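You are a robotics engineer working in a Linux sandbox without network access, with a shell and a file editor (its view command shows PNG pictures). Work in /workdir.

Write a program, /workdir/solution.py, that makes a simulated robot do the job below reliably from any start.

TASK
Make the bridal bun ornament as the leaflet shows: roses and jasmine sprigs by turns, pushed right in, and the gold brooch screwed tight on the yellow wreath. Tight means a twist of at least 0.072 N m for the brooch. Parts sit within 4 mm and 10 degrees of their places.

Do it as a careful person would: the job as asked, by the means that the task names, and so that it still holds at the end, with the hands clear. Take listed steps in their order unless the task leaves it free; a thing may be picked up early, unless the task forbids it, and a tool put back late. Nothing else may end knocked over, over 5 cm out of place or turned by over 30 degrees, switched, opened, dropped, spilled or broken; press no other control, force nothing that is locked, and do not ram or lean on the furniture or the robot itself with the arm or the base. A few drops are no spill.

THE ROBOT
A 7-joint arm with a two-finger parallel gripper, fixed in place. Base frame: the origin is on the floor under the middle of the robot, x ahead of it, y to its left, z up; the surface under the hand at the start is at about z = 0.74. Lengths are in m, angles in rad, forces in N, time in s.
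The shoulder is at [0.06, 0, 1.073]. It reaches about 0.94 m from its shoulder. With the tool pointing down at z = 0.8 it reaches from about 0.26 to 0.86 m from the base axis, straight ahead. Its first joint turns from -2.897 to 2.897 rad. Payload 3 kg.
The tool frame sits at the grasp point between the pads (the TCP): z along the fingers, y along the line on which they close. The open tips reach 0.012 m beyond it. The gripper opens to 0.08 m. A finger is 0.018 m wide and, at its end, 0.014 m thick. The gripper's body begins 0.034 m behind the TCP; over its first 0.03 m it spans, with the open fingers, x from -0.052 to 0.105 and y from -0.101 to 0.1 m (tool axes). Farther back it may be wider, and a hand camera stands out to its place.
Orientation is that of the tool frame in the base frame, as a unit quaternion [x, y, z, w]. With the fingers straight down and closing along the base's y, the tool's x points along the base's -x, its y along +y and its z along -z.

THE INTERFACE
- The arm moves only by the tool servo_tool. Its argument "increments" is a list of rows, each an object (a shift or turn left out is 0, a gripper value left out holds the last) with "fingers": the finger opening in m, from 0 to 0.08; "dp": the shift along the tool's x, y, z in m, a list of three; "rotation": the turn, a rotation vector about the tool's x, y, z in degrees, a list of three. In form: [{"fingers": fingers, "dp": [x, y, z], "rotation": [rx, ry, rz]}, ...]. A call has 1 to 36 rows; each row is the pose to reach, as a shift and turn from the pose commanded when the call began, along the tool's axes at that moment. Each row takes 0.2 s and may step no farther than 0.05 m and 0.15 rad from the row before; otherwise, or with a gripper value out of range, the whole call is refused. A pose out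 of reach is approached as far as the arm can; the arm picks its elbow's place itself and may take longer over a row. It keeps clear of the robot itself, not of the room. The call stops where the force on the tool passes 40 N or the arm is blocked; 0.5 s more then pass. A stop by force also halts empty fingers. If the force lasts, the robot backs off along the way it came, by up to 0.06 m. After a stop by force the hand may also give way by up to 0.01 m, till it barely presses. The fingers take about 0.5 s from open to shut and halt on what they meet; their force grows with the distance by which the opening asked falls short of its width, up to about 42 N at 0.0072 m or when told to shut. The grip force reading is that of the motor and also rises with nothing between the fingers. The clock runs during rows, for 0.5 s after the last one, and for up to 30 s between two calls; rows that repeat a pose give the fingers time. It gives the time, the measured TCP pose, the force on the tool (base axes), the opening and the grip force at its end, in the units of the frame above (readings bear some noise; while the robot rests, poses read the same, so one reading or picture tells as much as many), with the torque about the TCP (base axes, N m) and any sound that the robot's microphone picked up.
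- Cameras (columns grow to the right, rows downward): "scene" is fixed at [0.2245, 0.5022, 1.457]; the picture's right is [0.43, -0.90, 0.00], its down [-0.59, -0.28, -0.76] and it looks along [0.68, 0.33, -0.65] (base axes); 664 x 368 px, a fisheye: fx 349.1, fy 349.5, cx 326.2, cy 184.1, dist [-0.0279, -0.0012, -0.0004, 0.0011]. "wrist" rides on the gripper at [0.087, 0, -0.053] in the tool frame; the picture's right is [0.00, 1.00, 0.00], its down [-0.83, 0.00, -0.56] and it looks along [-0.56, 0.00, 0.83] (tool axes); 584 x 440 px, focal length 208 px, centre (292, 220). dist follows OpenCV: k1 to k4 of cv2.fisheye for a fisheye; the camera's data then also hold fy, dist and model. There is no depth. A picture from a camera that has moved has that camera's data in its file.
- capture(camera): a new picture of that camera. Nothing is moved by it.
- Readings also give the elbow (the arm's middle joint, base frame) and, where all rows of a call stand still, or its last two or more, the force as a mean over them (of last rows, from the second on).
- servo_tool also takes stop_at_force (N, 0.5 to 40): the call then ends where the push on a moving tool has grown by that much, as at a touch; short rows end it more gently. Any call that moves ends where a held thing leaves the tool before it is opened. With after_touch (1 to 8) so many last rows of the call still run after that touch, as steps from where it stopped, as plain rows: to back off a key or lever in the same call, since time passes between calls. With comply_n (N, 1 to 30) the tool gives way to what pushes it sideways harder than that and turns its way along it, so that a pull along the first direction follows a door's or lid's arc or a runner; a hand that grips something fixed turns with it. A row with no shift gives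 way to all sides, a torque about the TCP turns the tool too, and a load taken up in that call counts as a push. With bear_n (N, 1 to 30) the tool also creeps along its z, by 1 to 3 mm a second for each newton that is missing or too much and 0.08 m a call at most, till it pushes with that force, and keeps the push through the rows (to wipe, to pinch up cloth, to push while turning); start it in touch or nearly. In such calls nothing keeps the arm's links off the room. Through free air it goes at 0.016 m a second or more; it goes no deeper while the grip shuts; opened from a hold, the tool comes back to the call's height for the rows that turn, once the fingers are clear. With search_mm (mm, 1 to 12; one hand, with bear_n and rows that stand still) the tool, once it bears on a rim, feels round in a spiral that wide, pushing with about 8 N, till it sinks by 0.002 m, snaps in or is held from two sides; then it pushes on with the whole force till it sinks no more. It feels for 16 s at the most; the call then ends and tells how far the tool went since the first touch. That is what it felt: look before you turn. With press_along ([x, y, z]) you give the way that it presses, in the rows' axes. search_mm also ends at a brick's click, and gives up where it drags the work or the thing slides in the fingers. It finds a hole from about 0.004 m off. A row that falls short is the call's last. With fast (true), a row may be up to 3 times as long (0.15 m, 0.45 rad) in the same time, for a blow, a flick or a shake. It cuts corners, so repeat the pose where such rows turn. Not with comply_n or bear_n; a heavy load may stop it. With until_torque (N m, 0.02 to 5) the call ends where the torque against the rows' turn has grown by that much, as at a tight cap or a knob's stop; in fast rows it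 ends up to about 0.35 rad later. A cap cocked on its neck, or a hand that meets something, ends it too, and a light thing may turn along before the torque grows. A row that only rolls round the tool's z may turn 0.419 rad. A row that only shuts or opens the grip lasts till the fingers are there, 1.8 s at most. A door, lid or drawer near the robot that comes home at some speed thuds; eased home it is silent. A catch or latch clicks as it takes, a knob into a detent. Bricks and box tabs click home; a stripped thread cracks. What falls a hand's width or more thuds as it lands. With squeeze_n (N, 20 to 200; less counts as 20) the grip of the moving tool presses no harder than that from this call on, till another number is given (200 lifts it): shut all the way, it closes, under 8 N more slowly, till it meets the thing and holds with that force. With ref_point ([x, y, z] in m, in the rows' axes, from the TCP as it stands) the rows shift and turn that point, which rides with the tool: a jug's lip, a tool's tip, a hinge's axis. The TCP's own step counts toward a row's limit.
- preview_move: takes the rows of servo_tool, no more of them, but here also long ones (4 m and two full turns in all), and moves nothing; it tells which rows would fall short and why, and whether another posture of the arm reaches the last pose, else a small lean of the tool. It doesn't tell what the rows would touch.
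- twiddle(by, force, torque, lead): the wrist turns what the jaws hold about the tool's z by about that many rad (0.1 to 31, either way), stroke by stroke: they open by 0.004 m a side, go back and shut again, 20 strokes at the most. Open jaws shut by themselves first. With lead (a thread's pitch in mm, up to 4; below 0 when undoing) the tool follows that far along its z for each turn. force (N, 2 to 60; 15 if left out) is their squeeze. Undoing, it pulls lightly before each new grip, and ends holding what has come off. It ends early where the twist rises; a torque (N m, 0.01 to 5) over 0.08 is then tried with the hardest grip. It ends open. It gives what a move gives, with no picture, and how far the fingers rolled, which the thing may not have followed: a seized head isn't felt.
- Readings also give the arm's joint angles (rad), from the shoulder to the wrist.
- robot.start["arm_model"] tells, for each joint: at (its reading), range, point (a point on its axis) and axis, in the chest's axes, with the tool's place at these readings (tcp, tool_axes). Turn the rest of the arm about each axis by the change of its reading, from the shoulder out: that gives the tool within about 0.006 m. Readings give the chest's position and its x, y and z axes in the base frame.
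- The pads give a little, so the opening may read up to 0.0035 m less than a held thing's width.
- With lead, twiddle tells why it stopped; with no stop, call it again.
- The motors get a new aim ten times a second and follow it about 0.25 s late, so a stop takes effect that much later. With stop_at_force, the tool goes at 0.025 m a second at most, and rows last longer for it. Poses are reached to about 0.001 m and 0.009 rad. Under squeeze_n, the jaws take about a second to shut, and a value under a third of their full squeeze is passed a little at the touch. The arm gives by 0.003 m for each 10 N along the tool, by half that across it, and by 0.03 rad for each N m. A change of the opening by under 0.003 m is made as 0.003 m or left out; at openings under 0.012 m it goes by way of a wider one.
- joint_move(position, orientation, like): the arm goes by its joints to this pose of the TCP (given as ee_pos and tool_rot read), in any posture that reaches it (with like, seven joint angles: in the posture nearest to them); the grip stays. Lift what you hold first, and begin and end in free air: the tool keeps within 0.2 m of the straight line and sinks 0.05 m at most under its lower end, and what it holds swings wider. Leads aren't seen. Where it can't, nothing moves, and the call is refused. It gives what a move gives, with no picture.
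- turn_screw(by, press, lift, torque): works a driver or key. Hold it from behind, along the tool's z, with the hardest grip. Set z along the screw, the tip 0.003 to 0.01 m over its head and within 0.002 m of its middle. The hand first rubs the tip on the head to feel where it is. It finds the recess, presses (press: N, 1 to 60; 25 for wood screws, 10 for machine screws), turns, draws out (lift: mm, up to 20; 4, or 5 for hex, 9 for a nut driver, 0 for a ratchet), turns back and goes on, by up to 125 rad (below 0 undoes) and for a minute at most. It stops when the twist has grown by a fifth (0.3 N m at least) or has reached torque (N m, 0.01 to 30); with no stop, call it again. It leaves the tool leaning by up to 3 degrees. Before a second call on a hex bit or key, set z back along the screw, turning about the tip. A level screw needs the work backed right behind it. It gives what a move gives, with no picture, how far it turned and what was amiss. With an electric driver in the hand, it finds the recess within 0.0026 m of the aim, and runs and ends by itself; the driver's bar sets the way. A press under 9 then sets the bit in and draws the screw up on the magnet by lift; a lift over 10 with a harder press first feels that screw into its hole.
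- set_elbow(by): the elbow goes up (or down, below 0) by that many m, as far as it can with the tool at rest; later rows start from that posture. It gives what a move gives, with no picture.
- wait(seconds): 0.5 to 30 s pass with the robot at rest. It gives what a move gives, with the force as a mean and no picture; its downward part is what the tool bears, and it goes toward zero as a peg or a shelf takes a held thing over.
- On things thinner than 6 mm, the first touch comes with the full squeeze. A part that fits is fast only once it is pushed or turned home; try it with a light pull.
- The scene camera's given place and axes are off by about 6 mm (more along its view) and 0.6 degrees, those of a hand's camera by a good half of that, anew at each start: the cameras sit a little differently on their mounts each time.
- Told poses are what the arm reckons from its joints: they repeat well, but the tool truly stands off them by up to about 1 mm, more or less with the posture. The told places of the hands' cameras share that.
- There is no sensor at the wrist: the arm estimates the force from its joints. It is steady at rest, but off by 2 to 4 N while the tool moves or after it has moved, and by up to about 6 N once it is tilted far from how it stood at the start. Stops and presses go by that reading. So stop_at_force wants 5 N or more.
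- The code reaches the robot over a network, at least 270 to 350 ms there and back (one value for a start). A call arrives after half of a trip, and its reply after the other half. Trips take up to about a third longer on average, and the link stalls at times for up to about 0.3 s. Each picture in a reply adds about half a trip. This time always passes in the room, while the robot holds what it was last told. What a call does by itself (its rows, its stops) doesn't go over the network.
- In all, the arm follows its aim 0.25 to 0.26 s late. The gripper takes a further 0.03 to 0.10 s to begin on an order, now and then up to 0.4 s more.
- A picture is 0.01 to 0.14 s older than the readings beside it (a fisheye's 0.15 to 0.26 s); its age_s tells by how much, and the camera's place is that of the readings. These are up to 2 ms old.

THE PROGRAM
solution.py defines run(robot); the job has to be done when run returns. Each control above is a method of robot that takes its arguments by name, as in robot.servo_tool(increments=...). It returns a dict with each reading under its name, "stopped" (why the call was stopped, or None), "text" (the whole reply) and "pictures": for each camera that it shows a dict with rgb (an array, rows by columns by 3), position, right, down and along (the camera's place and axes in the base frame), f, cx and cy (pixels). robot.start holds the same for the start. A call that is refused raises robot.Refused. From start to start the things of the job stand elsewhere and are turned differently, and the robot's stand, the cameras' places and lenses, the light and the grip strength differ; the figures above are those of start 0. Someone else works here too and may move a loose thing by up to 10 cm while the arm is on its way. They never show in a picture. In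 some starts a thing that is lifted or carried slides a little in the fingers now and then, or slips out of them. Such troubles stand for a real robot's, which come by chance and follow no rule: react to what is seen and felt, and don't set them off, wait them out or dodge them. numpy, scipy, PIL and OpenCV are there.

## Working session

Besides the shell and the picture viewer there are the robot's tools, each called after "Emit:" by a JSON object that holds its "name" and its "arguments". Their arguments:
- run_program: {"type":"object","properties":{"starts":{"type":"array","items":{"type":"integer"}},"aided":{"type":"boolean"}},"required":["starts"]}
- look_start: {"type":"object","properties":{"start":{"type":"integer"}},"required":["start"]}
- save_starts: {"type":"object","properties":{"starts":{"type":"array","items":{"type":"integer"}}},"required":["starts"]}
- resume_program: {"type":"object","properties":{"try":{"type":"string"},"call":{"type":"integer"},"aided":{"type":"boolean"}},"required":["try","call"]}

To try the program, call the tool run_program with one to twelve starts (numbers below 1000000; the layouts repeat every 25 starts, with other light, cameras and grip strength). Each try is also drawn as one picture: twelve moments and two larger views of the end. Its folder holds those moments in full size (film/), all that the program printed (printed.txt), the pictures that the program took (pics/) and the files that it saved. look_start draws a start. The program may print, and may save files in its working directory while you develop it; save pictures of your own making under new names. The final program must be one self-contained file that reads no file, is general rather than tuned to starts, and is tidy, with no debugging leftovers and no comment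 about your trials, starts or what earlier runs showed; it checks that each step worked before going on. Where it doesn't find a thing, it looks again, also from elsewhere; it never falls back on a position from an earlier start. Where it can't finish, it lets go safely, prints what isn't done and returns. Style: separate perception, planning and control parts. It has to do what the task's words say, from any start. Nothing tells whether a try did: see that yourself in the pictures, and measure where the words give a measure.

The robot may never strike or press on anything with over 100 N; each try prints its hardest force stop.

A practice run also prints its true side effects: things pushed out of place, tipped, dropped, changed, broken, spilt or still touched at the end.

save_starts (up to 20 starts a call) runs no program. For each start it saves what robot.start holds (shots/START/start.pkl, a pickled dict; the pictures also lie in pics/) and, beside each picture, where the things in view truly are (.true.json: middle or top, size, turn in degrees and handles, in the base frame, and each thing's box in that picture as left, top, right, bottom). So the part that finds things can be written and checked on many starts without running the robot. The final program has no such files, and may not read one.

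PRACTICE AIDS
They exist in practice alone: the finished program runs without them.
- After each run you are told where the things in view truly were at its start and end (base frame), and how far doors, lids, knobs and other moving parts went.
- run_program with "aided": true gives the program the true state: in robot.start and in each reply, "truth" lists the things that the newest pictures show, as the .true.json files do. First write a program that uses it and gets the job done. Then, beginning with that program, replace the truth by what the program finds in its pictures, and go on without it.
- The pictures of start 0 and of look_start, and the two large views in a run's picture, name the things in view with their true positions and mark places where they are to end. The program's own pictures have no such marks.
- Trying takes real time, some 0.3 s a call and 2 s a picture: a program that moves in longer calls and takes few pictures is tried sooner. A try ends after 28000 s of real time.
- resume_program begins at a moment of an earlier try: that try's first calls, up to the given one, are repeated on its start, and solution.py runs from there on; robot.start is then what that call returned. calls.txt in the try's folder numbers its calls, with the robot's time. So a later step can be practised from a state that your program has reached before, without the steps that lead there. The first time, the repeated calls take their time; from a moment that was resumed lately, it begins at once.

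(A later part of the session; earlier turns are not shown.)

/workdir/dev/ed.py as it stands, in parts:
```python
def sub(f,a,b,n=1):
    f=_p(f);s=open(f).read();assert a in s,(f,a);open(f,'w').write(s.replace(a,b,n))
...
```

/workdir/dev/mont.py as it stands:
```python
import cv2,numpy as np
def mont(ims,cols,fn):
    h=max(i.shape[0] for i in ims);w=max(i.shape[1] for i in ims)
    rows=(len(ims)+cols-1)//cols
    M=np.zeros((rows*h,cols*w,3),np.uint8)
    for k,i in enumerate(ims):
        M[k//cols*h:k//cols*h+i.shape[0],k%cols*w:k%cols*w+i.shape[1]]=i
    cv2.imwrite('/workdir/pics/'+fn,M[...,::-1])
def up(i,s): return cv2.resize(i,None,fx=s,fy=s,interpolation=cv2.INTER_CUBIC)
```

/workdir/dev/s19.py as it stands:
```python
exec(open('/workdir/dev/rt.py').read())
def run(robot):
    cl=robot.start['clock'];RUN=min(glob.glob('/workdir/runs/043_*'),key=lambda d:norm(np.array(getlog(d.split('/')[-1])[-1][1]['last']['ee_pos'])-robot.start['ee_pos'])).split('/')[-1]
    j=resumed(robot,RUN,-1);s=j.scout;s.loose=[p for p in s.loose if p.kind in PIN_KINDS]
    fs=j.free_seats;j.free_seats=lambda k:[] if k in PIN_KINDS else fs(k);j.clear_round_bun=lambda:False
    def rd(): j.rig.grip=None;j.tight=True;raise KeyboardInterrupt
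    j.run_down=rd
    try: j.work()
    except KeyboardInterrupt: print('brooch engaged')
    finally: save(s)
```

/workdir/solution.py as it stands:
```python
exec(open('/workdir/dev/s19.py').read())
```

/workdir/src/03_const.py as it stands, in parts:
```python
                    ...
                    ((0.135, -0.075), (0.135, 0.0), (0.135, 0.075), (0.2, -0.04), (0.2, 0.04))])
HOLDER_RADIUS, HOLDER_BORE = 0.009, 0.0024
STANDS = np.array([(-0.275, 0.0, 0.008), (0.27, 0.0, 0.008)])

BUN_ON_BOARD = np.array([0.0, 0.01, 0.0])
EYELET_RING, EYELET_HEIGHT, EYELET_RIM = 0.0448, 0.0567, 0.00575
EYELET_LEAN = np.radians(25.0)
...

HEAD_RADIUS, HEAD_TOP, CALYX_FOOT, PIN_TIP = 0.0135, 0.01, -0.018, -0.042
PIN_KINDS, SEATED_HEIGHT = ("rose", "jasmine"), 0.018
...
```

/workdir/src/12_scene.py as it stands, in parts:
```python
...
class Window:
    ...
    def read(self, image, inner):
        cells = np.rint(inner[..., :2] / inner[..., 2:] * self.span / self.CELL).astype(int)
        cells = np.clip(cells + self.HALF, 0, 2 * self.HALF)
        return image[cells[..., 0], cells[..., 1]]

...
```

```bash
cd /workdir && cat src/20_arm.py src/22_route.py src/30_rig.py
```

```text
# =============================================================================
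# Planning
# =============================================================================

FAR, ROUTE_ROOM, CRUISE_Z, STRAIGHT_ELBOW = 0.04, 0.014, 1.1, 0.47
STATE_SCALE = np.array([1.0, 1.0, 1.0, 0.15, 0.15, 0.15, 0.0])
CLEAR_SIGHT = np.radians(20.0)
HOVER, PICK_ROOM, TRUSTED_DEPTH = 0.045, (0.0005, 0.004), 0.011
RETRY_COST, REGRIP_COST, GOOD_COST = 2.0, 3.0, 5.5
ROLLS, FINE_ROLLS = np.radians(np.arange(0, 360, 10)), np.radians(np.arange(0, 360, 5))
SLANTS = np.radians([*range(-170, 181, 10), 35, 45, 55])

# The bounds of a makeshift grip: the tool's yaw, its pitch and its cant, and where the pin's head
# lies across and along the fingers.
MAKESHIFT_BOUNDS = np.array([(-4.0, -0.8, -0.38, -0.005, 0.004), (4.0, 1.0, 0.38, 0.005, 0.017)])

# A nudge begins so far behind the middle of the head and goes so far before it touches. Its bounds:
# the tool's yaw, its pitch and its cant, and where the fingertip is beside and over that middle.
NUDGE_STANDOFF, NUDGE_SLACK = 0.031, 0.009
NUDGE_BOUNDS = np.array([(-4.0, -0.8, -0.45, -0.005, -0.007), (4.0, 0.8, 0.45, 0.005, 0.003)])

# Where the camera stops to survey the bench, in the board's frame: (target, eye, yaw in degrees).
FRONT_STOPS = [((x, -0.03, 0), (0.9 * x, -0.14, 0.25), 90) for x in (0.28, -0.28)]
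BUN_STOPS = [((0, 0, 0.03), eye, yaw) for eye, yaw in (
    ((-0.02, -0.01, 0.22), 20), ((0, -0.14, 0.2), 90), ((0.07, -0.02, 0.22), 175),
    ((0.02, 0.03, 0.24), 265))]
BACK_STOPS = [((x, 0.01, 0), (x, 0.04, 0.27), 255) for x in (-0.24, 0.26)]
SURVEY_STOPS = [FRONT_STOPS[0], ((0, -0.03, 0), (0, -0.14, 0.25), 90), FRONT_STOPS[1],
                BACK_STOPS[0], BUN_STOPS[3], BACK_STOPS[1]]
WIDER_STOPS = [((x, y, 0), (0.9 * x, y - 0.06, 0.22), yaw) for x, y, yaw in (
    (0.44, 0.08, 200), (0.44, -0.08, 150), (0.14, -0.1, 120), (-0.14, -0.1, 120), (-0.42, -0.08, 130),
    (-0.38, 0.08, 140), (-0.12, 0.1, 230), (0.12, 0.1, 230))]


@dataclass(frozen=True)
class Handling:
    """How a kind of part is handled. Where there is a choice, each option ends with its cost."""
    width: float      # between the fingers
    pinch: float      # the opening that holds it without harm
    depths: tuple     # of its centre between the fingers
    waist: float      # the place on its axis about which a grip is slanted
    openings: tuple   # of the fingers before they grip
    layings: tuple    # how far its axis may rise (degrees) as it is laid down, and its height then
    hover: float      # the height over its seat from which it goes straight in
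    engaged: float    # the height under which the seat guides it
    probe: float      # the height at which that is checked
    shortfalls: tuple  # how far short of its seat it is let go
    release: float    # the opening that lets it go there
    room: tuple       # the least and the ample room for the hand there


PIN_HANDLING = Handling(
    width=0.027, pinch=0.023, depths=((0.004, 0.0), (0.0065, 0.25), (0.009, 1.2)), waist=0.0,
    openings=((0.037, 0.0), (0.032, 0.5)),
    layings=((0, 0.015, 0.1), (15, 0.0155, 0.0), (-10, 0.0155, 0.3), (-20, 0.0155, 1.5), (30, 0.023, 1.0),
             (50, 0.034, 3.0), (-48, 0.015, 4.0), (-90, 0.012, 6.0)),
    hover=0.045, engaged=0.0233, probe=0.0165, shortfalls=((0.003, 0.0), (0.008, 0.5), (0.012, 1.2)),
    release=0.032, room=(0.002, 0.007))
HANDLING = {
    "rose": PIN_HANDLING,
    "jasmine": PIN_HANDLING,
    "wreath": Handling(
        width=0.057, pinch=0.046, depths=((0.004, 0.0),), waist=0.0, openings=((0.07, 0.0), (0.063, 0.5)),
        layings=((90, 0.014, 0.0), (60, 0.026, 1.0)), hover=0.05, engaged=0.0175, probe=0.014,
        shortfalls=((0.014, 0.0),), release=0.0595, room=(-0.004, 0.002)),
    "brooch": Handling(
        width=0.0315, pinch=0.028, depths=((0.002, 0.0), (0.0045, 1.5)), waist=-0.007,
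        openings=((0.045, 0.0), (0.038, 0.5)),
        layings=((90, 0.021, 0.0), (70, 0.024, 1.0), (50, 0.0255, 2.0), (0, 0.017, 4.0), (-15, 0.0165, 4.5)),
        hover=0.035, engaged=0.0095, probe=0.004, shortfalls=((0.004, 0.0),), release=0.048, room=(0.0, 0.007))}


class Arm:
    """The arm's kinematics, for many postures at once."""

    def __init__(self, start):
        model = start["arm_model"]
        chest = frame(np.transpose(start["chest axes"]), start["chest position"])
        self.reading = np.array(model["at"])
        self.low, self.high = np.transpose(model["range"])
        self.low[3] = max(self.low[3], STRAIGHT_ELBOW)
        self.points = carry(chest, model["point"])
        self.axes = unit(np.array(model["axis"]) @ chest[:3, :3].T)
        tool_axes = Rotation.from_matrix(np.transpose(model["tool_axes"])).as_matrix()
        self.tool = chest @ frame(tool_axes, model["tcp"])
        self.shoulder = self.points[0]

    def chain(self, joints):
        """The tool's poses, and a point on each joint's axis with that axis."""
        pose = np.tile(np.eye(4), (len(joints), 1, 1))
        points, axes = [], []
        for point, axis, angles in zip(self.points, self.axes, (joints - self.reading).T):
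            points.append(pose[:, :3, :3] @ point + pose[:, :3, 3])
            axes.append(pose[:, :3, :3] @ axis)
            rotation = turn(np.outer(angles, axis))
            pose = pose @ frame(rotation, point - rotation @ point)
        return pose @ self.tool, np.stack(points, 1), np.stack(axes, 1)

    def solve(self, poses, joints, steps, mobility=np.ones(7)):
        """Postures near the given ones that reach the poses, and by how far they miss."""
        for step in range(steps + 1):
            tool, points, axes = self.chain(joints)
            error = np.hstack([poses[:, :3, 3] - tool[:, :3, 3],
                               0.2 * rotvec_of(poses[:, :3, :3] @ tool[:, :3, :3].swapaxes(1, 2))])
            if step < steps:
                effect = np.concatenate([np.cross(axes, tool[:, None, :3, 3] - points), 0.2 * axes], 2)
                moving = effect * mobility[:, None]
                gram = effect.swapaxes(1, 2) @ moving + 2e-5 * np.eye(6)
                change = (moving @ np.linalg.solve(gram, error[..., None]))[..., 0]
                joints = joints + change / np.maximum(1.0, np.abs(change).max(1, keepdims=True) / 0.4)
        return joints, norm(error)

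    def bearing(self, points):
        offset = points - self.shoulder
        return np.arctan2(offset[..., 1], offset[..., 0])

    def roll(self, poses):
        """The tool's yaw against the arm's bearing, within the last joint's range."""
        middle = -(self.low[6] + self.high[6]) / 2
        yaw, _ = yaw_and_lean(poses[..., :3, :3])
        return middle + wrap(yaw - self.bearing(poses[..., :3, 3]) - middle)

    def postures(self, poses):
        """For each pose the elbow-up posture and its strain; infinite if out of easy reach."""
        seed = np.tile([0.0, 0.7, 0.0, 1.6, 0.0, 0.8, 0.0], (len(poses), 1))
        seed[:, 0] = self.bearing(poses[:, :3, 3] - 0.2 * poses[:, :3, 2])
        seed[:, 6] = -self.roll(poses)
        joints, miss = self.solve(poses, seed, 14, np.array([1, 1, 0.15, 1, 0.6, 1, 0.6]))
        room = np.minimum(joints - self.low, self.high - joints).min(1)
        strain = (ramp(-joints[:, 3], -1.0, -0.6) + ramp(-room, -0.45, -0.15)
                  + ramp(-np.abs(joints[:, 5]), -0.35, -0.1) * (0.3 + np.abs(joints[:, 4]))
                  + 0.3 * np.abs(joints[:, 4]) + np.abs(joints[:, 2]))
        easy = (miss < 0.001) & (room > 0.15) & (np.abs(joints[:, 4]) < 1.9) & (np.abs(joints[:, 2]) < 0.7)
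        return joints, np.where(easy, strain, np.inf)

    def balls(self, joints):
        """The centres of balls that cover the wrist, the forearm and the elbow, and their radii."""
        tool, points, axes = self.chain(joints)
        tip, fingers = tool[:, :3, 3], tool[:, :3, 2]
        elbow, wrist, forearm, hinge = points[:, 3], points[:, 5], axes[:, 4], axes[:, 5]
        centres = [tip - 0.17 * fingers, tip - 0.21 * fingers, tip - 0.25 * fingers, wrist,
                   wrist + 0.075 * hinge, wrist - 0.075 * hinge,
                   wrist - 0.1 * forearm, wrist - 0.2 * forearm, wrist - 0.3 * forearm, elbow]
        radii = [0.047, 0.047, 0.047, 0.055, 0.056, 0.056, 0.08, 0.08, 0.07, 0.09]
        return np.stack(centres, 1), np.array(radii)




def box_gap(points, low, high):
    """The distance from points to a box, below zero inside it."""
    beyond = [np.maximum(low[k] - points[..., k], points[..., k] - high[k]) for k in range(3)]
    outside = np.sqrt(sum(np.maximum(length, 0) ** 2 for length in beyond))
    return outside + np.minimum(np.maximum(np.maximum(beyond[0], beyond[1]), beyond[2]), 0)


@lru_cache(maxsize=None)
def padded_hand(opening):
    """The hand's boxes, all but the fingers with some room to spare, and points on their edges."""
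    low, high = hand_boxes(opening)
    spare = np.where(np.arange(len(low)) < FINGER_BOXES, 0.0, 0.001)[:, None]
    low, high, points = low - spare, high + spare, []
    for first, last, extra in zip(low, high, spare):
        counts = np.ceil((last - first) / (0.02 if extra else 0.008)).astype(int) + 1
        grid = np.stack(np.meshgrid(*map(np.linspace, first, last, counts)), -1).reshape(-1, 3)
        points.append(grid[(np.isclose(grid, first) | np.isclose(grid, last)).sum(1) > 1])
    return np.float32(low), np.float32(high), np.float32(np.vstack(points))


@dataclass
class Obstacles:
    """What the robot keeps clear of: slabs (frame, low corner, high corner) and balls."""
    slabs: list
    balls: np.ndarray = field(default_factory=lambda: np.zeros((0, 4)))

    def gap(self, points):
        """The distance from each point to the nearest obstacle."""
        gaps = np.min([box_gap(local(pose, points), low, high) for pose, low, high in self.slabs], 0)
        apart = cdist(points.reshape(-1, 3), self.balls[:, :3]) - self.balls[:, 3]
        return np.minimum(gaps, apart.min(1, initial=1.0).reshape(gaps.shape))

    def hand_gap(self, poses, opening, held=None):
        """The distance from the hand, and the part in it, to the nearest obstacle at each pose."""
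        low, high, points = padded_hand(round(opening, 3))
        gaps = np.full(len(poses), FAR)
        for pose, first, last in self.slabs:
            inner = np.float32(np.linalg.inv(pose) @ poses)
            near = np.flatnonzero(box_gap(inner[:, :3, 3], first, last) < 0.2 + FAR)
            placed = points @ inner[near, :3, :3].swapaxes(1, 2) + inner[near, None, :3, 3]
            gaps[near] = np.minimum(gaps[near], box_gap(placed, first, last).min(1))
        centres = np.float32((self.balls[:, :3] - poses[:, None, :3, 3]) @ poses[:, :3, :3])
        which, ball = np.nonzero(box_gap(centres, low.min(0), high.max(0)) - self.balls[:, 3]
                                 < np.where(gaps > -0.008, gaps, -1.0)[:, None])
        centres = centres[which, ball]
        apart = np.min([box_gap(centres, first, last) for first, last in zip(low, high)], 0)
        np.minimum.at(gaps, which, apart - self.balls[ball, 3])
        if held is not None:
            balls = held.balls
            placed = balls[:, :3] @ poses[:, :3, :3].swapaxes(1, 2) + poses[:, None, :3, 3]
            gaps = np.minimum(gaps, (self.gap(placed) - balls[:, 3]).min(1))
        return gaps

    def arm_gap(self, arm, joints):
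        centres, radii = arm.balls(joints)
        return (self.gap(centres) - radii).min(1)


def unknown_room():
    """Before the bench is mapped, everything up to the leaflet's height counts as taken."""
    return Obstacles([(np.eye(4), (-9, -9, -9), (9, 9, TABLE_Z + LEAFLET_LENGTH))])


def obstacles_at(bench, parts=()):
    left, right, _ = bench.edges
    face = bench.leaflet @ frame(turn([-LEAFLET_LEAN, 0, 0]), [0, 0, 0])
    half = LEAFLET_WIDTH / 2 + 0.025
    slabs = [(bench.board, (-9, -9, -9), (9, 9, -BOARD_THICK)),
             (bench.board, (*-BOARD_HALF, -9), (*BOARD_HALF, 0)),
             (face, (-half, -0.003, -9), (half, 0.2, LEAFLET_LENGTH + 0.01)),
             (bench.board, (right - 0.02, -9, -9), (9, 9, 9)),
             (bench.board, (-9, -0.25, -9), (left, 9, 9)),
             (bench.board, (-9, 0.45, -9), (9, 9, 9))]
    balls = [bench.fixtures, *(part.balls for part in parts)]
    balls += [[[*(spot + height * UP), 0.02]] for spot in bench.clutter for height in (0.02, 0.05)]
    return Obstacles(slabs, np.vstack(balls))


def pose_states(arm, poses):
    """Poses as (x, y, z, yaw, lean x, lean y, 0); the yaw runs as the last joint can turn."""
    _, lean = yaw_and_lean(poses[:, :3, :3])
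    return np.column_stack([poses[:, :3, 3], arm.bearing(poses[:, :3, 3]) + arm.roll(poses), lean])


def state_poses(states):
    return frame(tool_rotation(states[:, 3], states[:, 4:]), states[:, :3])


def strides(poses):
    """The shifts and the turns between successive poses."""
    turns = rotvec_of(poses[1:, :3, :3] @ poses[:-1, :3, :3].swapaxes(1, 2))
    return norm(np.diff(poses[:, :3, 3], axis=0)), norm(turns)


def resample(states, steps):
    """States along a path whose legs take the given numbers of steps."""
    clock = np.concatenate([[0.0], np.cumsum(steps + 1e-6)])
    ticks = np.linspace(0, clock[-1], int(np.ceil(clock[-1])) + 1)
    return np.column_stack([np.interp(ticks, clock, column) for column in states.T])


def detours(start, goal, home):
    """Paths between two states, the shortest first: straight, or rising, drawing in towards
    `home` and setting the tool upright on the way."""
    paths = [np.array([start, goal])]
    for rise, draw, lean in product((0, 0.03, 0.06, 0.1, 0.16, 0.24), (0, 0.07, 0.15), (1, 0.3)):
        ends = np.array([start, goal])
        ends[:, 2] = np.maximum(ends[:, 2], min(ends[:, 2].max() + rise, CRUISE_Z))
        ends[:, :2] += draw * unit(home[:2] - ends[:, :2])
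        ends[:, 4:] *= lean
        paths.append(np.array([start, *ends, goal]))
    return sorted(paths, key=lambda path: norm(np.diff(path, axis=0) * STATE_SCALE).sum())


def track(arm, joints, poses, obstacles):
    """The posture in which the arm ends when it follows the poses; None if it can't, or
    if it would touch something."""
    trail = [np.asarray(joints, float)]
    for pose in poses:
        reached, miss = arm.solve(pose[None], trail[-1][None], 2)
        room = np.minimum(reached - arm.low, arm.high - reached)
        was = np.minimum(trail[0] - arm.low, arm.high - trail[0])
        if miss[0] > 0.002 or np.any(room < np.minimum(0.06, was - 0.01)):
            return None
        trail.append(reached[0])
    gaps = obstacles.arm_gap(arm, np.array(trail))
    return trail[-1] if gaps.min() > min(0.006, gaps[0] - 0.002) else None


def plan_route(arm, joints, start, goal, obstacles, opening, held=None):
    """The rows of a free way from pose to pose, slower where it is narrow, and the posture
    at its end; None if there is no such way."""
    for path in detours(*pose_states(arm, np.array([start, goal])), arm.shoulder):
        states = resample(path, norm(np.diff(path, axis=0) * STATE_SCALE) / 0.008)
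        poses = state_poses(states)
        gaps = obstacles.hand_gap(poses, opening, held)
        eased = 0.001 * np.arange(-1, len(gaps) - 1)
        if np.any(gaps < np.minimum(ROUTE_ROOM, np.minimum(gaps[0] + eased, gaps[-1] + eased[::-1]))):
            continue
        shifts, turns = strides(poses)
        pace = np.clip(np.min([gaps[1:], gaps[:-1], 8 * eased[:0:-1]], 0) / FAR, 0.2, 1.0)
        rows = state_poses(resample(states, np.maximum(shifts / 0.042, turns / 0.135) / pace))[1:]
        posture = track(arm, joints, rows, obstacles)
        if posture is not None:
            return rows, posture
    return None


def pose_costs(arm, obstacles, poses, openings, room, back=None, held=None):
    """What speaks against each pose: a strained arm, or tight room for the hand, there with any
    of the openings or with the first on the straight way `back`. Infinite if the room is under
    `room[0]`; room beyond `room[1]` gains nothing."""
    gaps = np.full(len(poses), FAR)
    stages = [(0.0, opening) for opening in openings]
    stages += [] if back is None else [(share * back, openings[0]) for share in (0.15, 0.3, 0.6, 1.0)]
    for shift, opening in stages:
        free = gaps > room[0]
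        gaps[free] = np.minimum(gaps[free], obstacles.hand_gap(shifted(poses[free], shift), opening, held))
    costs = np.where(gaps > room[0], 2.0 * ramp(-gaps, -room[1], -room[0]) ** 2, np.inf)
    free = np.flatnonzero(np.isfinite(costs))
    if len(free):
        joints, strain = arm.postures(poses[free])
        clear = obstacles.arm_gap(arm, joints)
        costs[free] += np.where(clear > 0.009, strain + ramp(-clear, -0.02, -0.009), np.inf)
        far_out = free[np.isfinite(costs[free]) & (joints[:, 3] < 1.1)]
        if back is not None and len(far_out):
            costs[far_out] += 0.2 * arm.postures(shifted(poses[far_out], back))[1]
    return costs


def ranked(costs):
    """The indices of the finite costs, the lowest first."""
    return np.argsort(costs)[:np.isfinite(costs).sum()]


def vantages(arm, obstacles, target, eye, yaw, opening, held=None):
    """Poses that show the target from about the wished eye and yaw, the best first."""
    span = norm(eye - target)
    inward = unit((arm.shoulder - eye) * [1, 1, 0])
    eyes = [eye + span * (draw * inward + rise * UP)
            for draw in (0, 0.2, 0.45) for rise in (0, 0.25, 0.6)]
    options = list(product(eyes, np.radians(np.arange(-180, 180, 15)), np.radians([-30, -15, 0, 20])))
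    eyes, swings, tips = map(np.array, zip(*options))
    rotations = tool_rotation(yaw + swings, -tips[:, None] * heading(yaw + swings))
    poses = frame(rotations, eyes - rotations @ CAMERA_ON_TOOL)
    sight = ((target - eyes)[:, None] @ rotations)[:, 0]
    off_middle = np.hypot(np.arctan2(-sight[:, 0], sight[:, 2]) - CLEAR_SIGHT,
                          0.6 * np.arcsin(unit(sight)[:, 1]))
    costs = 4 * norm(eyes - eye) / span + 1.5 * np.abs(swings) + 5 * off_middle ** 2
    fit = np.flatnonzero(off_middle < np.radians(24))
    costs = costs[fit] + 0.5 * pose_costs(arm, obstacles, poses[fit], (opening,), (0.015, 0.03), held=held)
    return poses[fit][ranked(costs)]


# =============================================================================
# Control
# =============================================================================

MAX_ROWS = 34
TOUCH, HOLDING_FORCE = 6.0, 0.5
MAX_STEPS, MAX_SETBACKS = 130, 35

# A part counts as right home under this height. Till then it is pressed, each time with more force
# (N) and aiming farther beyond its home (m).
RIGHT_HOME, PRESSES = 0.0018, ((11.0, 0.001), (18.0, 0.002), (28.0, 0.003))

# The brooch runs freely for this angle (rad) at a pitch of 1 mm. From there on it is turned under a press (N)
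# that holds the bun still, till so many twists in a row come up to this torque (N m) within a short angle.
FREE_RUN, BEARING, FIRM_TWISTS, TIGHT, SHORT_TWIST = 35.0, 9.0, 4, 0.22, 0.3


class Setback(Exception):
    """A step did not work out; the job looks again and tries anew."""


class Rig:
    """The robot's moves and readings, and how it holds what it holds."""

    def __init__(self, robot):
        self.robot, self.arm, self.camera = robot, Arm(robot.start), Camera()
        self.grip = None
        self.note(robot.start)

    @property
    def held(self):
        return self.grip and self.grip.held

    def note(self, reply):
        self.pose = frame(Rotation.from_quat(reply["tool_rot"]).as_matrix(), reply["ee_pos"])
        self.joints = np.array(reply["joint angles"])
        self.opening, self.squeeze = float(reply["grip_width"]), float(reply["grip_force"])
        self.stopped = reply.get("stopped") or ""

    def call(self, control, **arguments):
        try:
            self.note(getattr(self.robot, control)(**arguments))
        except self.robot.Refused as refusal:
            raise Setback(f"{control} was refused: {refusal}") from refusal

    def view(self):
        return View(self.robot.capture(camera="wrist")["pictures"]["wrist"], self.camera, self.pose, self.opening)

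    def apart(self, poses):
        """How far the tool is from each pose, a turn of 0.1 rad counting as 0.01 m."""
        steps = np.linalg.inv(self.pose) @ poses
        return np.maximum(norm(steps[..., :3, 3]), 0.1 * norm(rotvec_of(steps[..., :3, :3])))

    def follow(self, poses, fingers=None, **options):
        """Runs the poses as rows; tells whether it got through without a stop. A light grip
        can read as lost when it isn't, so that stop is looked into before it counts."""
        for _ in range(len(poses) + 4):
            steps = np.linalg.inv(self.pose) @ poses[:MAX_ROWS]
            steps = np.concatenate([line(np.eye(4), steps[0], 0.048), steps[1:]])
            rows = [{"dp": step[:3, 3].tolist(),
                     "rotation": np.degrees(rotvec_of(step[:3, :3])).tolist(),
                     **({} if fingers is None else {"fingers": float(fingers)})} for step in steps]
            self.call("servo_tool", increments=rows, **options)
            if "left the tool" in self.stopped:
                self.check_hold()
                poses = poses[min(self.apart(poses[:MAX_ROWS]).argmin() + 1, len(poses) - 1):]
            elif self.stopped or self.apart(poses[:MAX_ROWS][-1]) > 0.015:
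                return False
            elif len(poses) <= MAX_ROWS:
                return True
            else:
                poses = poses[MAX_ROWS:]
        return False

    def slide(self, pose, step=0.008, **options):
        """Goes straight to a pose, by `step` a row."""
        return self.follow(line(self.pose, pose, step), **options)

    def feel_to(self, pose, step=0.0025):
        """Goes slowly to a pose and tells how far short of it the hand met something. The force
        reading wanders, so a stop counts only if it comes again at the same place."""
        short = np.inf
        while not self.slide(pose, step, stop_at_force=TOUCH):
            back = self.pose[:3, 3] - pose[:3, 3]
            short, before = norm(back), short
            if short < 0.002 or short > before - 0.002:
                return short
            self.slide(shifted(self.pose, 0.003 * unit(back)))
        return 0.0

    def push_to(self, pose, force):
        """Pushes on to a pose, unless the force grows by more than given; as the arm gives, it
        has to aim anew a few times."""
        way = unit(pose[:3, 3] - self.pose[:3, 3])
        for _ in range(3):
            if not self.slide(pose, 0.002, stop_at_force=force) or (pose - self.pose)[:3, 3] @ way < 0.001:
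                return

    def set_fingers(self, opening):
        self.call("servo_tool", increments=[{"fingers": float(opening)}])

    def feels_hold(self):
        """Whether the fingers press on something; on a soft part they go slack for moments."""
        for _ in range(3):
            if self.squeeze > HOLDING_FORCE:
                break
            self.call("wait", seconds=0.5)
        return self.squeeze > HOLDING_FORCE

    def shut_on(self, grip):
        """Shuts the fingers on a part, a second time if they stay slack."""
        for _ in range(2):
            self.set_fingers(grip.pinch)
            if self.stopped:
                self.call("wait", seconds=1.0)
            if self.feels_hold():
                return
            self.set_fingers(grip.opening)
        raise Setback(f"the fingers miss the {grip.held.kind}")

    def check_hold(self):
        """Makes sure, by the grip's force or else by sight, that the part is still held."""
        if self.grip and not (self.feels_hold() or shows_colour(self.pinched(self.view()), self.held.moved(self.pose))):
            kind, self.grip = self.held.kind, None
            raise Setback(f"the {kind} is not in the fingers")

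    def roll_left(self):
        return self.arm.high[6] - 0.3 - self.joints[6]

    def twist(self):
        """A pressing twist about the tool's axis, slow at first. Tells after what angle it came
        up hard; infinite if it did not."""
        before, angles = self.joints[6], np.cumsum([0.0] * 3 + [0.04] * 7 + [0.07] * 26)
        rows = [{"rotation": [0.0, 0.0, float(angle)]} for angle in np.degrees(angles[angles < self.roll_left()])]
        self.call("servo_tool", increments=rows, bear_n=BEARING, until_torque=TIGHT)
        return self.joints[6] - before if "torque" in self.stopped else np.inf

    def ease_off(self, opening):
        """Ends a press, then opens the fingers."""
        self.call("servo_tool", increments=[{}] * 5, bear_n=1.0)
        self.set_fingers(opening)

    def wind_back(self, spot):
        """Rolls the upright tool back over a spot till it has room for a whole twist."""
        back = max(3.0 - self.roll_left(), 0.0)
        angles = np.linspace(0.0, back, 2 + int(back / 0.13))
        self.follow(frame(turn(np.outer(angles, UP)) @ self.pose[:3, :3], spot))

    def pinched(self, view):
        return PinchedView(view, min(self.opening / self.grip.width, 1.0))

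    def raise_elbow(self):
        """Brings the elbow back up if it has drifted to the side."""
        best, _ = self.arm.postures(self.pose[None])
        heights = self.arm.chain(np.array([best[0], self.joints]))[1][:, 3, 2]
        if heights[0] - heights[1] > 0.015:
            self.call("set_elbow", by=float(heights[0] - heights[1]))

    def travel(self, goals, obstacles, opening=None):
        """Goes through free air to the first of the goals that there is a way to, and tells
        which that is. A goal is a series of poses: the arm stops at the first one, in a
        posture from which it can go on to the others."""
        self.raise_elbow()
        widest = self.opening if opening is None else max(opening, self.opening)
        for index, goal in enumerate(goals[:10]):
            route = plan_route(self.arm, self.joints, self.pose, goal[0], obstacles, widest, self.held)
            if route is not None and track(self.arm, route[1], goal, obstacles) is not None:
                if not self.follow(route[0], opening):
                    raise Setback("the arm was held up on its way")
                return index
        raise Setback("there is no free way")
```

```bash
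cd /workdir && cat src/24_grasp.py; cat dev/lib.py | head -20; cat dev/ed.py
```

```text
@dataclass
class Grip:
    """A way to hold a part: the part in the tool's frame, how wide it is between the fingers,
    their opening while they hold it and beforehand, and what speaks against holding it so."""
    held: Part
    width: float
    pinch: float
    opening: float
    cost: float


@dataclass
class Placing:
    """Where a held part is let go: the part there, the tool's pose, the shift from there to
    where the last straight move begins, the fingers' opening after, and the seat if it is one."""
    part: Part
    pose: np.ndarray
    back: np.ndarray
    opening: float
    cost: float
    seat: object = None

    def way(self):
        return np.array([shifted(self.pose, share * self.back) for share in (1.0, 0.5, 0.0)])


@dataclass
class Pick:
    """A part, how it is to be gripped and the tool's pose for that."""
    part: Part
    grip: Grip
    pose: np.ndarray
    cost: float

    @property
    def opening(self):
        return self.grip.opening

    def undone(self):
        """The placing that puts the part back."""
        return Placing(self.part, self.pose, HOVER * UP, self.opening, 20.0)

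    def way(self):
        return self.undone().way()


def holding_poses(held, part, rolls):
    """The tool's poses that put the held part where `part` is, one for each roll about its
    axis; at no roll the tool stands the most upright."""
    inner = np.column_stack([*across(held.axis), held.axis])
    outer = np.column_stack([*across(part.axis), part.axis])
    rotations = outer @ turn(np.outer(np.add(rolls, np.pi), UP)) @ inner.T
    return frame(rotations, part.centre - rotations @ held.centre)


def aligned(pose, held, part):
    """The pose nearest to the given one that puts the held part where `part` is."""
    axis = pose[:3, :3] @ held.axis
    rotation = turn(unit(np.cross(axis, part.axis)) * angle_between(axis, part.axis)) @ pose[:3, :3]
    return frame(rotation, part.centre - rotation @ held.centre)


def grips_of(kind, slant):
    """The square grips of a part whose underside points `slant` off the fingers, towards the
    camera: deep and shallow ones, with more and with less room."""
    how, grips, axis = HANDLING[kind], [], -turn([0.0, slant, 0.0]) @ UP
    for depth, shallow in how.depths:
        held = Part(kind, depth * UP - how.waist * (UP + axis), axis)
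        if np.min(held.balls[:, 2] - held.balls[:, 3]) > PALM:
            grips += [Grip(held, how.width, how.pinch, opening, shallow + narrow) for opening, narrow in how.openings]
    return grips


def square_picks(arm, obstacles, part):
    """The square picks of a part that there is room and reach for."""
    slants = SLANTS if part.kind in PIN_KINDS or part.axis[2] < UPRIGHT else SLANTS[np.abs(SLANTS) < 0.6]
    grips, picks = [grip for slant in slants for grip in grips_of(part.kind, slant)], []
    for opening in {grip.opening for grip in grips}:
        tries = []
        for grip in (grip for grip in grips if grip.opening == opening):
            poses = holding_poses(grip.held, part, FINE_ROLLS)
            tries += [(grip, pose) for pose in poses[(poses[:, 2, 2] < -0.5) & (np.abs(poses[:, 2, 1]) < 0.36)]]
        if tries:
            poses = np.array([pose for _, pose in tries])
            costs = pose_costs(arm, obstacles, poses, (opening, grips[0].pinch), PICK_ROOM, HOVER * UP)
            costs += 4 * np.abs(poses[:, 2, 1]) + [grip.cost for grip, _ in tries]
            picks += [Pick(part, *tries[k], costs[k]) for k in ranked(costs)]
    return picks


def slanted(yaw, pitch, cant):
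    """The tool's rotations with the fingers swung towards the camera by `pitch` and aside by `cant`."""
    return tool_rotation(yaw, pitch[:, None] * heading(yaw) + cant[:, None] * heading(yaw + np.pi / 2))


def homed_in(bounds, costs_of):
    """Tries (three angles and two lengths) of low cost within the bounds, by a search that homes
    in on what room there is. `costs_of` takes tries and the least room to ask for."""
    chance = np.random.default_rng(0)
    tries = chance.uniform(*bounds, (6000, 5))
    for least, spread in ((-0.008, 0.05), (-0.004, 0.03), (-0.002, 0.02), (-0.0005, 0.01)):
        kept = tries[ranked(costs_of(tries, least))[:250]]
        if not len(kept):
            return tries[:1]
        young = chance.choice(kept, 1000) + chance.normal(0, spread, (1000, 5)) * [3, 2, 1.5, 0.04, 0.04]
        tries = np.vstack([kept, np.clip(young, *bounds)])
    return tries


def makeshift_poses(pin, tries):
    """The tool's poses for makeshift grips of a pin's head, and what speaks against each. A
    fingertip may push the stalk aside a little."""
    yaw, pitch, cant, offset, depth = tries.T
    rotations = slanted(yaw, pitch, cant)
    skew = rotations[:, :, 1] @ pin.axis
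    heads = np.column_stack([offset, -(HEAD_TOP + CALYX_FOOT) / 2 * skew ** 3, depth])
    poses = frame(rotations, pin.centre - (rotations @ heads[..., None])[..., 0])
    aside = -Obstacles([], pin.balls[-5:]).hand_gap(poses, 0.034)
    costs = (np.interp(depth, (0.0065, 0.009, 0.013, 0.017), (0.2, 1.2, 3.0, 7.0)) + 200 * np.abs(offset)
             + 4 * np.abs(cant) + np.minimum(6 * np.abs(skew), 3.0) + 400 * np.maximum(aside, 0))
    return poses, np.where(aside < 0.004, costs, np.inf)


def makeshift_picks(arm, obstacles, pin):
    """Picks of a pin's head from any side."""
    how = HANDLING[pin.kind]

    def costs_of(tries, least):
        poses, doubts = makeshift_poses(pin, tries)
        return 0.15 * doubts + pose_costs(arm, obstacles, poses, (how.openings[-1][0], how.pinch),
                                          (least, PICK_ROOM[1]), HOVER * UP)

    poses, doubts = makeshift_poses(pin, homed_in(MAKESHIFT_BOUNDS, costs_of))
    picks = []
    for opening, narrow in how.openings:
        costs = pose_costs(arm, obstacles, poses, (opening, how.pinch), PICK_ROOM, HOVER * UP) + doubts + narrow
        picks += [Pick(pin, Grip(pin.moved(np.linalg.inv(poses[k])), how.width, how.pinch, opening, doubts[k]),
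                       poses[k], costs[k]) for k in ranked(costs)[:40]]
    return picks


def roominess(arm, obstacles, spot):
    """About the share of the hand's bearings in which it has room to grip a pin's head at a spot."""
    yaw, pitch = grid_of(ROLLS, np.radians(np.arange(-42, 43, 7)))
    rotations = slanted(yaw, pitch, 0 * yaw)
    poses = frame(rotations, spot - 0.008 * rotations[:, :, 2])
    ease = ramp(obstacles.hand_gap(poses, 0.034), -0.006, 0.003) ** 3
    reached = np.isfinite(pose_costs(arm, obstacles, poses[ease > 0], (), PICK_ROOM))
    return ease[ease > 0] @ reached / len(poses)


def roomier_shifts(arm, obstacles, bench, pin):
    """Free, level shifts that take a pin's head to where it is easier to grip, as (cost, shift)."""
    here, shifts = roominess(arm, obstacles, pin.centre), []
    for way, length in product(heading(ROLLS) @ bench.leaflet[:3, :3].T, (0.03, 0.055, 0.08)):
        trail = pin.centre + 0.002 * UP + np.outer(np.linspace(0.0, length, 12), way)
        gaps = obstacles.gap(np.vstack([pin.centre + 0.009 * UP - NUDGE_STANDOFF * way, trail]))
        if gaps[0] > 0.005 and gaps[1:].min() > min(gaps[1] - 0.001, 0.012) and bench.is_open(trail[-1], 0.045):
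            there = roominess(arm, obstacles, pin.centre + length * way)
            if there > 1.5 * here:
                shifts.append((15 * length - np.log(there) + max(-way @ pin.axis, 0.0), length * way))
    return sorted(shifts, key=lambda option: option[0])


def nudge_poses(arm, obstacles, pin, shift, side, tries, least):
    """The tool's poses that set a fingertip down behind a pin's head, and what speaks against
    pushing it from there by `shift`. `side` names one of the open fingers; 0 is both, shut."""
    yaw, pitch, cant, offset, height = tries.T
    rotations, opening, way = slanted(yaw, pitch, cant), abs(side) * WIDE_OPEN, unit(shift)
    tips = pin.centre - NUDGE_STANDOFF * way + np.outer(offset, across(way)[0]) + np.outer(height, UP)
    poses = frame(rotations, tips - rotations @ [0.0, side * (opening / 2 + 0.007), FINGERTIP])
    askew = np.arccos(np.abs(way @ rotations[:, :, :2]).max(1))
    costs = np.where(askew < 0.55, 3 * askew + 200 * np.abs(offset) + 2 * ramp(height, -0.005, 0.003), np.inf)
    with_pin, stroke = Obstacles(obstacles.slabs, np.vstack([obstacles.balls, pin.balls])), shift + NUDGE_SLACK * way
    for share in np.linspace(0.0, 1.0, 7):
        free, back = np.isfinite(costs), None if 0 < share < 1 else HOVER * UP
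        costs[free] += pose_costs(arm, obstacles if share else with_pin, shifted(poses[free], share * stroke),
                                  (opening,), (least, PICK_ROOM[1]), back) / 2
    return poses, costs


def nudges(arm, obstacles, bench, pin):
    """The ways to push a pin to a better spot: the pin there, and the pose where the push begins."""
    placings = []
    for (cost, shift), side in product(roomier_shifts(arm, obstacles, bench, pin)[:12], (-1, 0, 1)):
        rate = partial(nudge_poses, arm, obstacles, pin, shift, side)
        poses, costs = rate(homed_in(NUDGE_BOUNDS, lambda tries, least: rate(tries, least)[1]), PICK_ROOM[0])
        placings += [Placing(Part(pin.kind, pin.centre + shift, pin.axis), poses[k], HOVER * UP,
                             abs(side) * WIDE_OPEN, cost + costs[k]) for k in ranked(costs)[:1]]
        if len(placings) > 7:
            break
    return placings


def seated_part(bench, seat):
    """The part that belongs in a seat, pushed right home."""
    if seat in SEATED_TOPS:
        return Part(seat, SEATED_TOPS[seat] * UP, UP).moved(bench.bun)
    mouths, axes = eyelets()
    return Part(PIN_KINDS[seat % 2], mouths[seat] + SEATED_HEIGHT * axes[seat], axes[seat]).moved(bench.bun)


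def can_seat(grip):
    """Whether a grip holds a part squarely and pointing ahead: a pin with its stem and the
    wreath with its face in the camera's sight, and the brooch right along the tool."""
    x, y, z = -grip.held.axis
    if grip.held.kind in PIN_KINDS:
        return abs(y) < 0.2 and z > 0.3 and x > -0.25 and grip.held.centre[2] < TRUSTED_DEPTH
    return x < 0.05 and z > (0.995 if grip.held.kind == "brooch" else 0.8)


def sight_costs(obstacles, poses, point):
    """What speaks against each pose in that something comes between the camera and a point
    of the tool's frame."""
    sight = np.linspace(point, CAMERA_ON_TOOL, 30)[3:]
    gaps = obstacles.gap(sight @ poses[:, :3, :3].swapaxes(1, 2) + poses[:, None, :3, 3]).min(1)
    return np.where(gaps > 0.0, 1.5 * ramp(-gaps, -0.01, 0.0), np.inf)


def seatings(arm, obstacles, bench, grip, seats):
    """The ways to bring a held part to one of the seats, the best first. Where the fingers
    don't fit between its neighbours, it is let go before it is home."""
    how, placings = HANDLING[grip.held.kind], []
    for seat in seats if can_seat(grip) else ():
        home = seated_part(bench, seat)
        poses = holding_poses(grip.held, home, ROLLS)
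        poses = poses[poses[:, 2, 2] < -0.45]
        doubts = 1 + poses[:, 2, 2]
        if home.kind in PIN_KINDS:
            doubts += sight_costs(obstacles, shifted(poses, how.probe * home.axis), grip.held.centre)
            doubts += sight_costs(obstacles, shifted(poses, how.hover * home.axis), grip.held.at(-0.026))
        poses, doubts = poses[np.isfinite(doubts)], doubts[np.isfinite(doubts)]
        for short, cost in how.shortfalls:
            ends, back = shifted(poses, short * home.axis), (how.hover - short) * home.axis
            costs = cost + doubts + pose_costs(arm, obstacles, ends, (how.release,), how.room, back)
            placings += [Placing(home.raised(short), ends[k], back, how.release, costs[k], seat)
                         for k in ranked(costs)[:18 // len(seats)]]
    return sorted(placings, key=lambda placing: placing.cost)


def resting_places(arm, obstacles, bench, kind):
    """Clear spots on the board where a part is easy to take up for the bun, as (cost, spot,
    the level direction that its axis should have)."""
    spots = table_grid(bench.board, 0.0)[::10, ::10].reshape(-1, 3)
    spots = spots[np.all(np.abs(local(bench.board, spots)[:, :2]) < BOARD_HALF - 0.022, axis=1)]
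    grip, places = grips_of(kind, np.radians(40) if kind in PIN_KINDS else 0.0)[-2], []
    room = np.min(cdist(spots, obstacles.balls[:, :3]) - obstacles.balls[:, 3], axis=1) - grip.width / 2
    spots, room = spots[room > 0.015], room[room > 0.015]
    for way in heading(np.radians(np.arange(0, 360, 20))):
        part, pose = laid(grip.held, 0 * UP, way, *HANDLING[kind].layings[0][:2])
        costs = pose_costs(arm, obstacles, shifted(pose, spots), (grip.width + 0.023,), (0.0005, 0.004))
        costs += ramp(-room, -0.037, -0.015)
        if kind in PIN_KINDS:
            tips = spots + part.at(PIN_TIP)
            costs[(obstacles.gap(tips) < 0.012) | (bench.floor_at(tips) < bench.board[2, 3])] = np.inf
        places += [(costs[k], spots[k], way) for k in ranked(costs)[:2]]
    return places


def laid(held, spot, way, rise, height):
    """A held part over a spot with its axis risen from the level `way`, and the tool's pose."""
    rise = np.radians(rise)
    part = Part(held.kind, spot + height * UP, unit((np.cos(rise) + 1e-4) * way + np.sin(rise) * UP))
    return part, holding_poses(held, part, [0.0])[0]


def layings(arm, obstacles, grip, places):
    """The ways to lay a held part down in one of the resting places, the best first."""
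    opening = grip.width + 0.012
    placings = [Placing(*laid(grip.held, spot, way, rise, height), HOVER * UP, opening, cost + doubt)
                for (cost, spot, way), (rise, height, doubt) in product(places, HANDLING[grip.held.kind].layings)]
    placings = [placing for placing in placings if placing.pose[2, 2] < -0.5]
    if not placings:
        return []
    poses = np.array([placing.pose for placing in placings])
    costs = pose_costs(arm, obstacles, poses, (opening,), (0.001, 0.005))
    costs += [placing.cost for placing in placings]
    return [replace(placings[k], cost=costs[k]) for k in ranked(costs)]


def likeness(pose, others):
    """How many of the other poses are much like this one."""
    steps = np.linalg.inv(pose) @ np.reshape(others, (-1, 4, 4))
    return np.sum((norm(steps[:, :3, 3]) < 0.012) & (np.trace(steps, axis1=1, axis2=2) > 3.9))


def with_sequels(arm, obstacles, bench, picks, seats, places):
    """The picks, the best first, costed with the best that can follow each: bringing the part
    to a seat, or else laying it down for a better grip in one of the places."""
    plans, sequels, best = [], {}, np.inf
    for pick in sorted(picks, key=lambda pick: pick.cost):
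        key = (can_seat(pick.grip), *np.round(pick.grip.held.axis / 0.05))
        if key not in sequels and pick.cost < best + 1:
            follow, extra = seatings(arm, obstacles, bench, pick.grip, seats), 0.0
            if not follow and pick.cost + REGRIP_COST < best + 1:
                follow, extra = layings(arm, obstacles, pick.grip, places), REGRIP_COST
            sequels[key] = follow[0].cost + extra if follow else np.inf
        cost = pick.cost + sequels.get(key, np.inf)
        if np.isfinite(cost):
            plans.append(replace(pick, cost=cost))
            best = min(best, cost)
    return sorted(plans, key=lambda pick: pick.cost)


def finishings(arm, obstacles, home, height):
    """The ways to get at a part that sits `height` over its home: with shut fingertips on a
    pin's head, with the fingertips astride the post on the wreath, and round the brooch."""
    if home.kind in PIN_KINDS:
        depth, opening, slants = FINGERTIP + HEAD_TOP, 0.0, (0, -10, 10, -20, 20, -30, 30)
    elif home.kind == "wreath":
        depth, opening, slants = FINGERTIP, 0.012, (0, -10)
    else:
        depth, opening, slants = 0.002 + height, HANDLING["brooch"].release, (0,)
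    placings, back = [], (0.014 + max(height, 0.01)) * home.axis
    for slant in np.radians(slants):
        touched = Part(home.kind, (depth + 0.005 * abs(slant)) * UP, -turn([0, slant, 0]) @ UP)
        poses = holding_poses(touched, home, ROLLS)
        costs = pose_costs(arm, obstacles, poses, (opening,), (0.0, 0.007), back) + 8 * abs(slant)
        placings += [Placing(home, poses[k], back, opening, costs[k]) for k in ranked(costs)]
    return placings


def hemmed_in(arm, bench, part):
    """Whether a loose part lies so near the bun that the pins in it will leave no good grip."""
    if norm(part.centre - bench.bun[:3, 3]) > 0.17:
        return False
    obstacles = obstacles_at(bench, [seated_part(bench, seat) for seat in range(10)])
    return all(pick.cost > REGRIP_COST for pick in square_picks(arm, obstacles, part))


def in_order(arm, pose, options, tried):
    """Picks or placings in the order of their cost, with the way there and the wrist's turn
    added; one that is like a pose already tried comes late."""
    def effort(option):
        start, end = pose_states(arm, np.array([pose, option.pose]))
        return (option.cost + 0.15 * abs(end[3] - start[3]) + 2 * norm(end[:3] - start[:3])
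                + RETRY_COST * likeness(option.pose, tried))
    return sorted(options, key=effort)
import glob,pickle,sys,json,time
sys.path.insert(0,'/workdir/dev')
for _f in sorted(glob.glob('/workdir/src/*.py')): exec(compile(open(_f).read(),_f,'exec'))
from mont import *
np.set_printoptions(precision=4,suppress=True,linewidth=170)
def getlog(run): return [x for f in sorted(glob.glob(f'/workdir/runs/{run}/log*.pkl')) for x in pickle.load(open(f,'rb'))]
def load(run):
    L=getlog(run);m=Camera();V=[]
    for t,o in L:
        p=o['pictures']['wrist']
        if 'last' in o:
            l=o['last'];tool=frame(Rotation.from_quat(l['tool_rot']).as_matrix(),l['ee_pos']);w=l['grip_width']
        else:
            c=frame(np.column_stack([p['right'],p['down'],p['along']]),p['position'])
            tool=c@np.linalg.inv(frame(np.column_stack([[0,1,0],[-.828,0,-.561],[-.561,0,.828]]),[0.086,0.001,-0.055]));w=0.08
        v=View(p,m,tool,w);v.tag=t;v.truth=o.get('truth');V.append(v)
    return V,m
def full(run):
    V,m=load(run);w=pickle.load(open(f'/workdir/runs/{run}/world.pkl','rb'));vars(m).update(w[2])
    return V,Bench(**w[0]),[Part(**p) for p in w[1]],Arm(w[3])
def sub(f,a,b,n=1):
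    f=_p(f);s=open(f).read();assert a in s,(f,a);open(f,'w').write(s.replace(a,b,n))
def cut(f,a,b,new):
    f=_p(f);s=open(f).read();i=s.index(a);j=s.index(b,i) if b else len(s);open(f,'w').write(s[:i]+new+s[j:])
def add(f,new): open(_p(f),'a').write(new)
def _p(f):
    import glob
    return glob.glob(f'/workdir/src/{f:02d}_*')[0] if isinstance(f,int) else '/workdir/'+f
```

```bash
cd /workdir && cat > dev/build.py <<'E'
import glob,re,sys
parts=[open(f).read().strip('\n') for f in sorted(glob.glob('/workdir/src/*.py'))]
s=parts[0]+'\n\n'+'\n\n\n'.join(parts[1:])+'\n'
open(sys.argv[1] if len(sys.argv)>1 else '/workdir/solution.py','w').write(s)
import ast,collections
t=ast.parse(s);names=collections.Counter(re.findall(r'[A-Za-z_]\w*',s))
defs=[n.name for n in ast.walk(t) if isinstance(n,(ast.FunctionDef,ast.ClassDef))]+[x.id for n in t.body if isinstance(n,ast.Assign) for g in n.targets for x in ast.walk(g) if isinstance(x,ast.Name)]+[a.asname or a.name for n in t.body if isinstance(n,(ast.Import,ast.ImportFrom)) for a in n.names]
print('lines',s.count('\n'),'unused',[d for d in defs if names[d]<2],'long',[i+1 for i,l in enumerate(s.split('\n')) if len(l)>120])
E
python dev/build.py; python -m pyflakes solution.py 2>&1 | head; nproc
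```

```text
lines 2467 unused ['HOLDER_RADIUS', 'BUN_ON_BOARD', 'HEAD_RADIUS'] long []
python3.13: No module named pyflakes
2
```

```bash
cd /workdir && python - <<'E'
exec(open('dev/ed.py').read())
sub(3,"HOLDER_RADIUS, HOLDER_BORE = 0.009, 0.0024","HOLDER_BORE = 0.0024")
sub(3,"BUN_ON_BOARD = np.array([0.0, 0.01, 0.0])\n","")
sub(3,"HEAD_RADIUS, HEAD_TOP, CALYX_FOOT, PIN_TIP = 0.0135, 0.01, -0.018, -0.042","HEAD_TOP, CALYX_FOOT, PIN_TIP = 0.01, -0.018, -0.042")
E
python dev/build.py; grep -n "HOLDER_RADIUS\|BUN_ON_BOARD\|HEAD_RADIUS" dev/{lib,rt,mont,fake,v1,v2,v3}.py
```

```text
lines 2466 unused [] long []
```

Emit:
{"name": "run_program", "arguments": {"starts": [25]}}

```text
start 25: the program ran to its end; ended at 1446 s after 589 calls; force stops 0; side effects: none; picture: runs/046_start25/film.png
truly, at the start (base frame, m): rose pin middle [0.274, 0.438, 0.766], turned -33.0 degrees; jasmine sprig middle [0.467, 0.449, 0.78], turned -5.0 degrees; rose pin middle [0.142, 0.662, 0.765], turned -47.0 degrees; jasmine sprig middle [0.334, 0.783, 0.749], turned 102.0 degrees; rose pin middle [0.098, 0.724, 0.757], turned -12.0 degrees; jasmine sprig middle [0.28, 0.787, 0.765], turned -144.0 degrees; rose pin middle [0.527, 0.3, 0.765], turned -171.0 degrees; jasmine sprig middle [0.398, 0.413, 0.778], turned -86.0 degrees; rose pin middle [0.23, 0.828, 0.765], turned 6.0 degrees; jasmine sprig middle [0.471, 0.32, 0.765], turned -56.0 degrees; crown wreath middle [0.177, 0.739, 0.768], turned -45.0 degrees; brooch middle [0.563, 0.354, 0.771], turned 135.0 degrees; bun pad middle [0.379, 0.552, 0.793], turned -45.0 degrees; bun board middle [0.372, 0.544, 0.759], turned -45.0 degrees
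truly, at the end (base frame, m): rose pin middle [0.357, 0.503, 0.81], turned 121.0 degrees; jasmine sprig middle [0.345, 0.578, 0.811], turned -16.0 degrees; rose pin middle [0.37, 0.591, 0.81], turned 15.0 degrees; jasmine sprig middle [0.423, 0.539, 0.81], turned 154.0 degrees; rose pin middle [0.411, 0.513, 0.81], turned -8.0 degrees; jasmine sprig middle [0.386, 0.5, 0.81], turned -63.0 degrees; rose pin middle [0.419, 0.567, 0.81], turned 114.0 degrees; jasmine sprig middle [0.337, 0.524, 0.81], turned 47.0 degrees; rose pin middle [0.332, 0.552, 0.81], turned -65.0 degrees; jasmine sprig middle [0.399, 0.586, 0.811], turned 91.0 degrees; crown wreath middle [0.379, 0.545, 0.821], turned -116.0 degrees; brooch middle [0.378, 0.545, 0.836], turned -169.0 degrees; bun pad middle [0.378, 0.545, 0.793], turned -44.0 degrees; bun board middle [0.372, 0.545, 0.759], turned -45.0 degrees; bun ornament leaflet middle [0.559, 0.745, 0.873], turned -44.0 degrees
Trying again: the jasmine is not where it was.
The ornament is finished.
```

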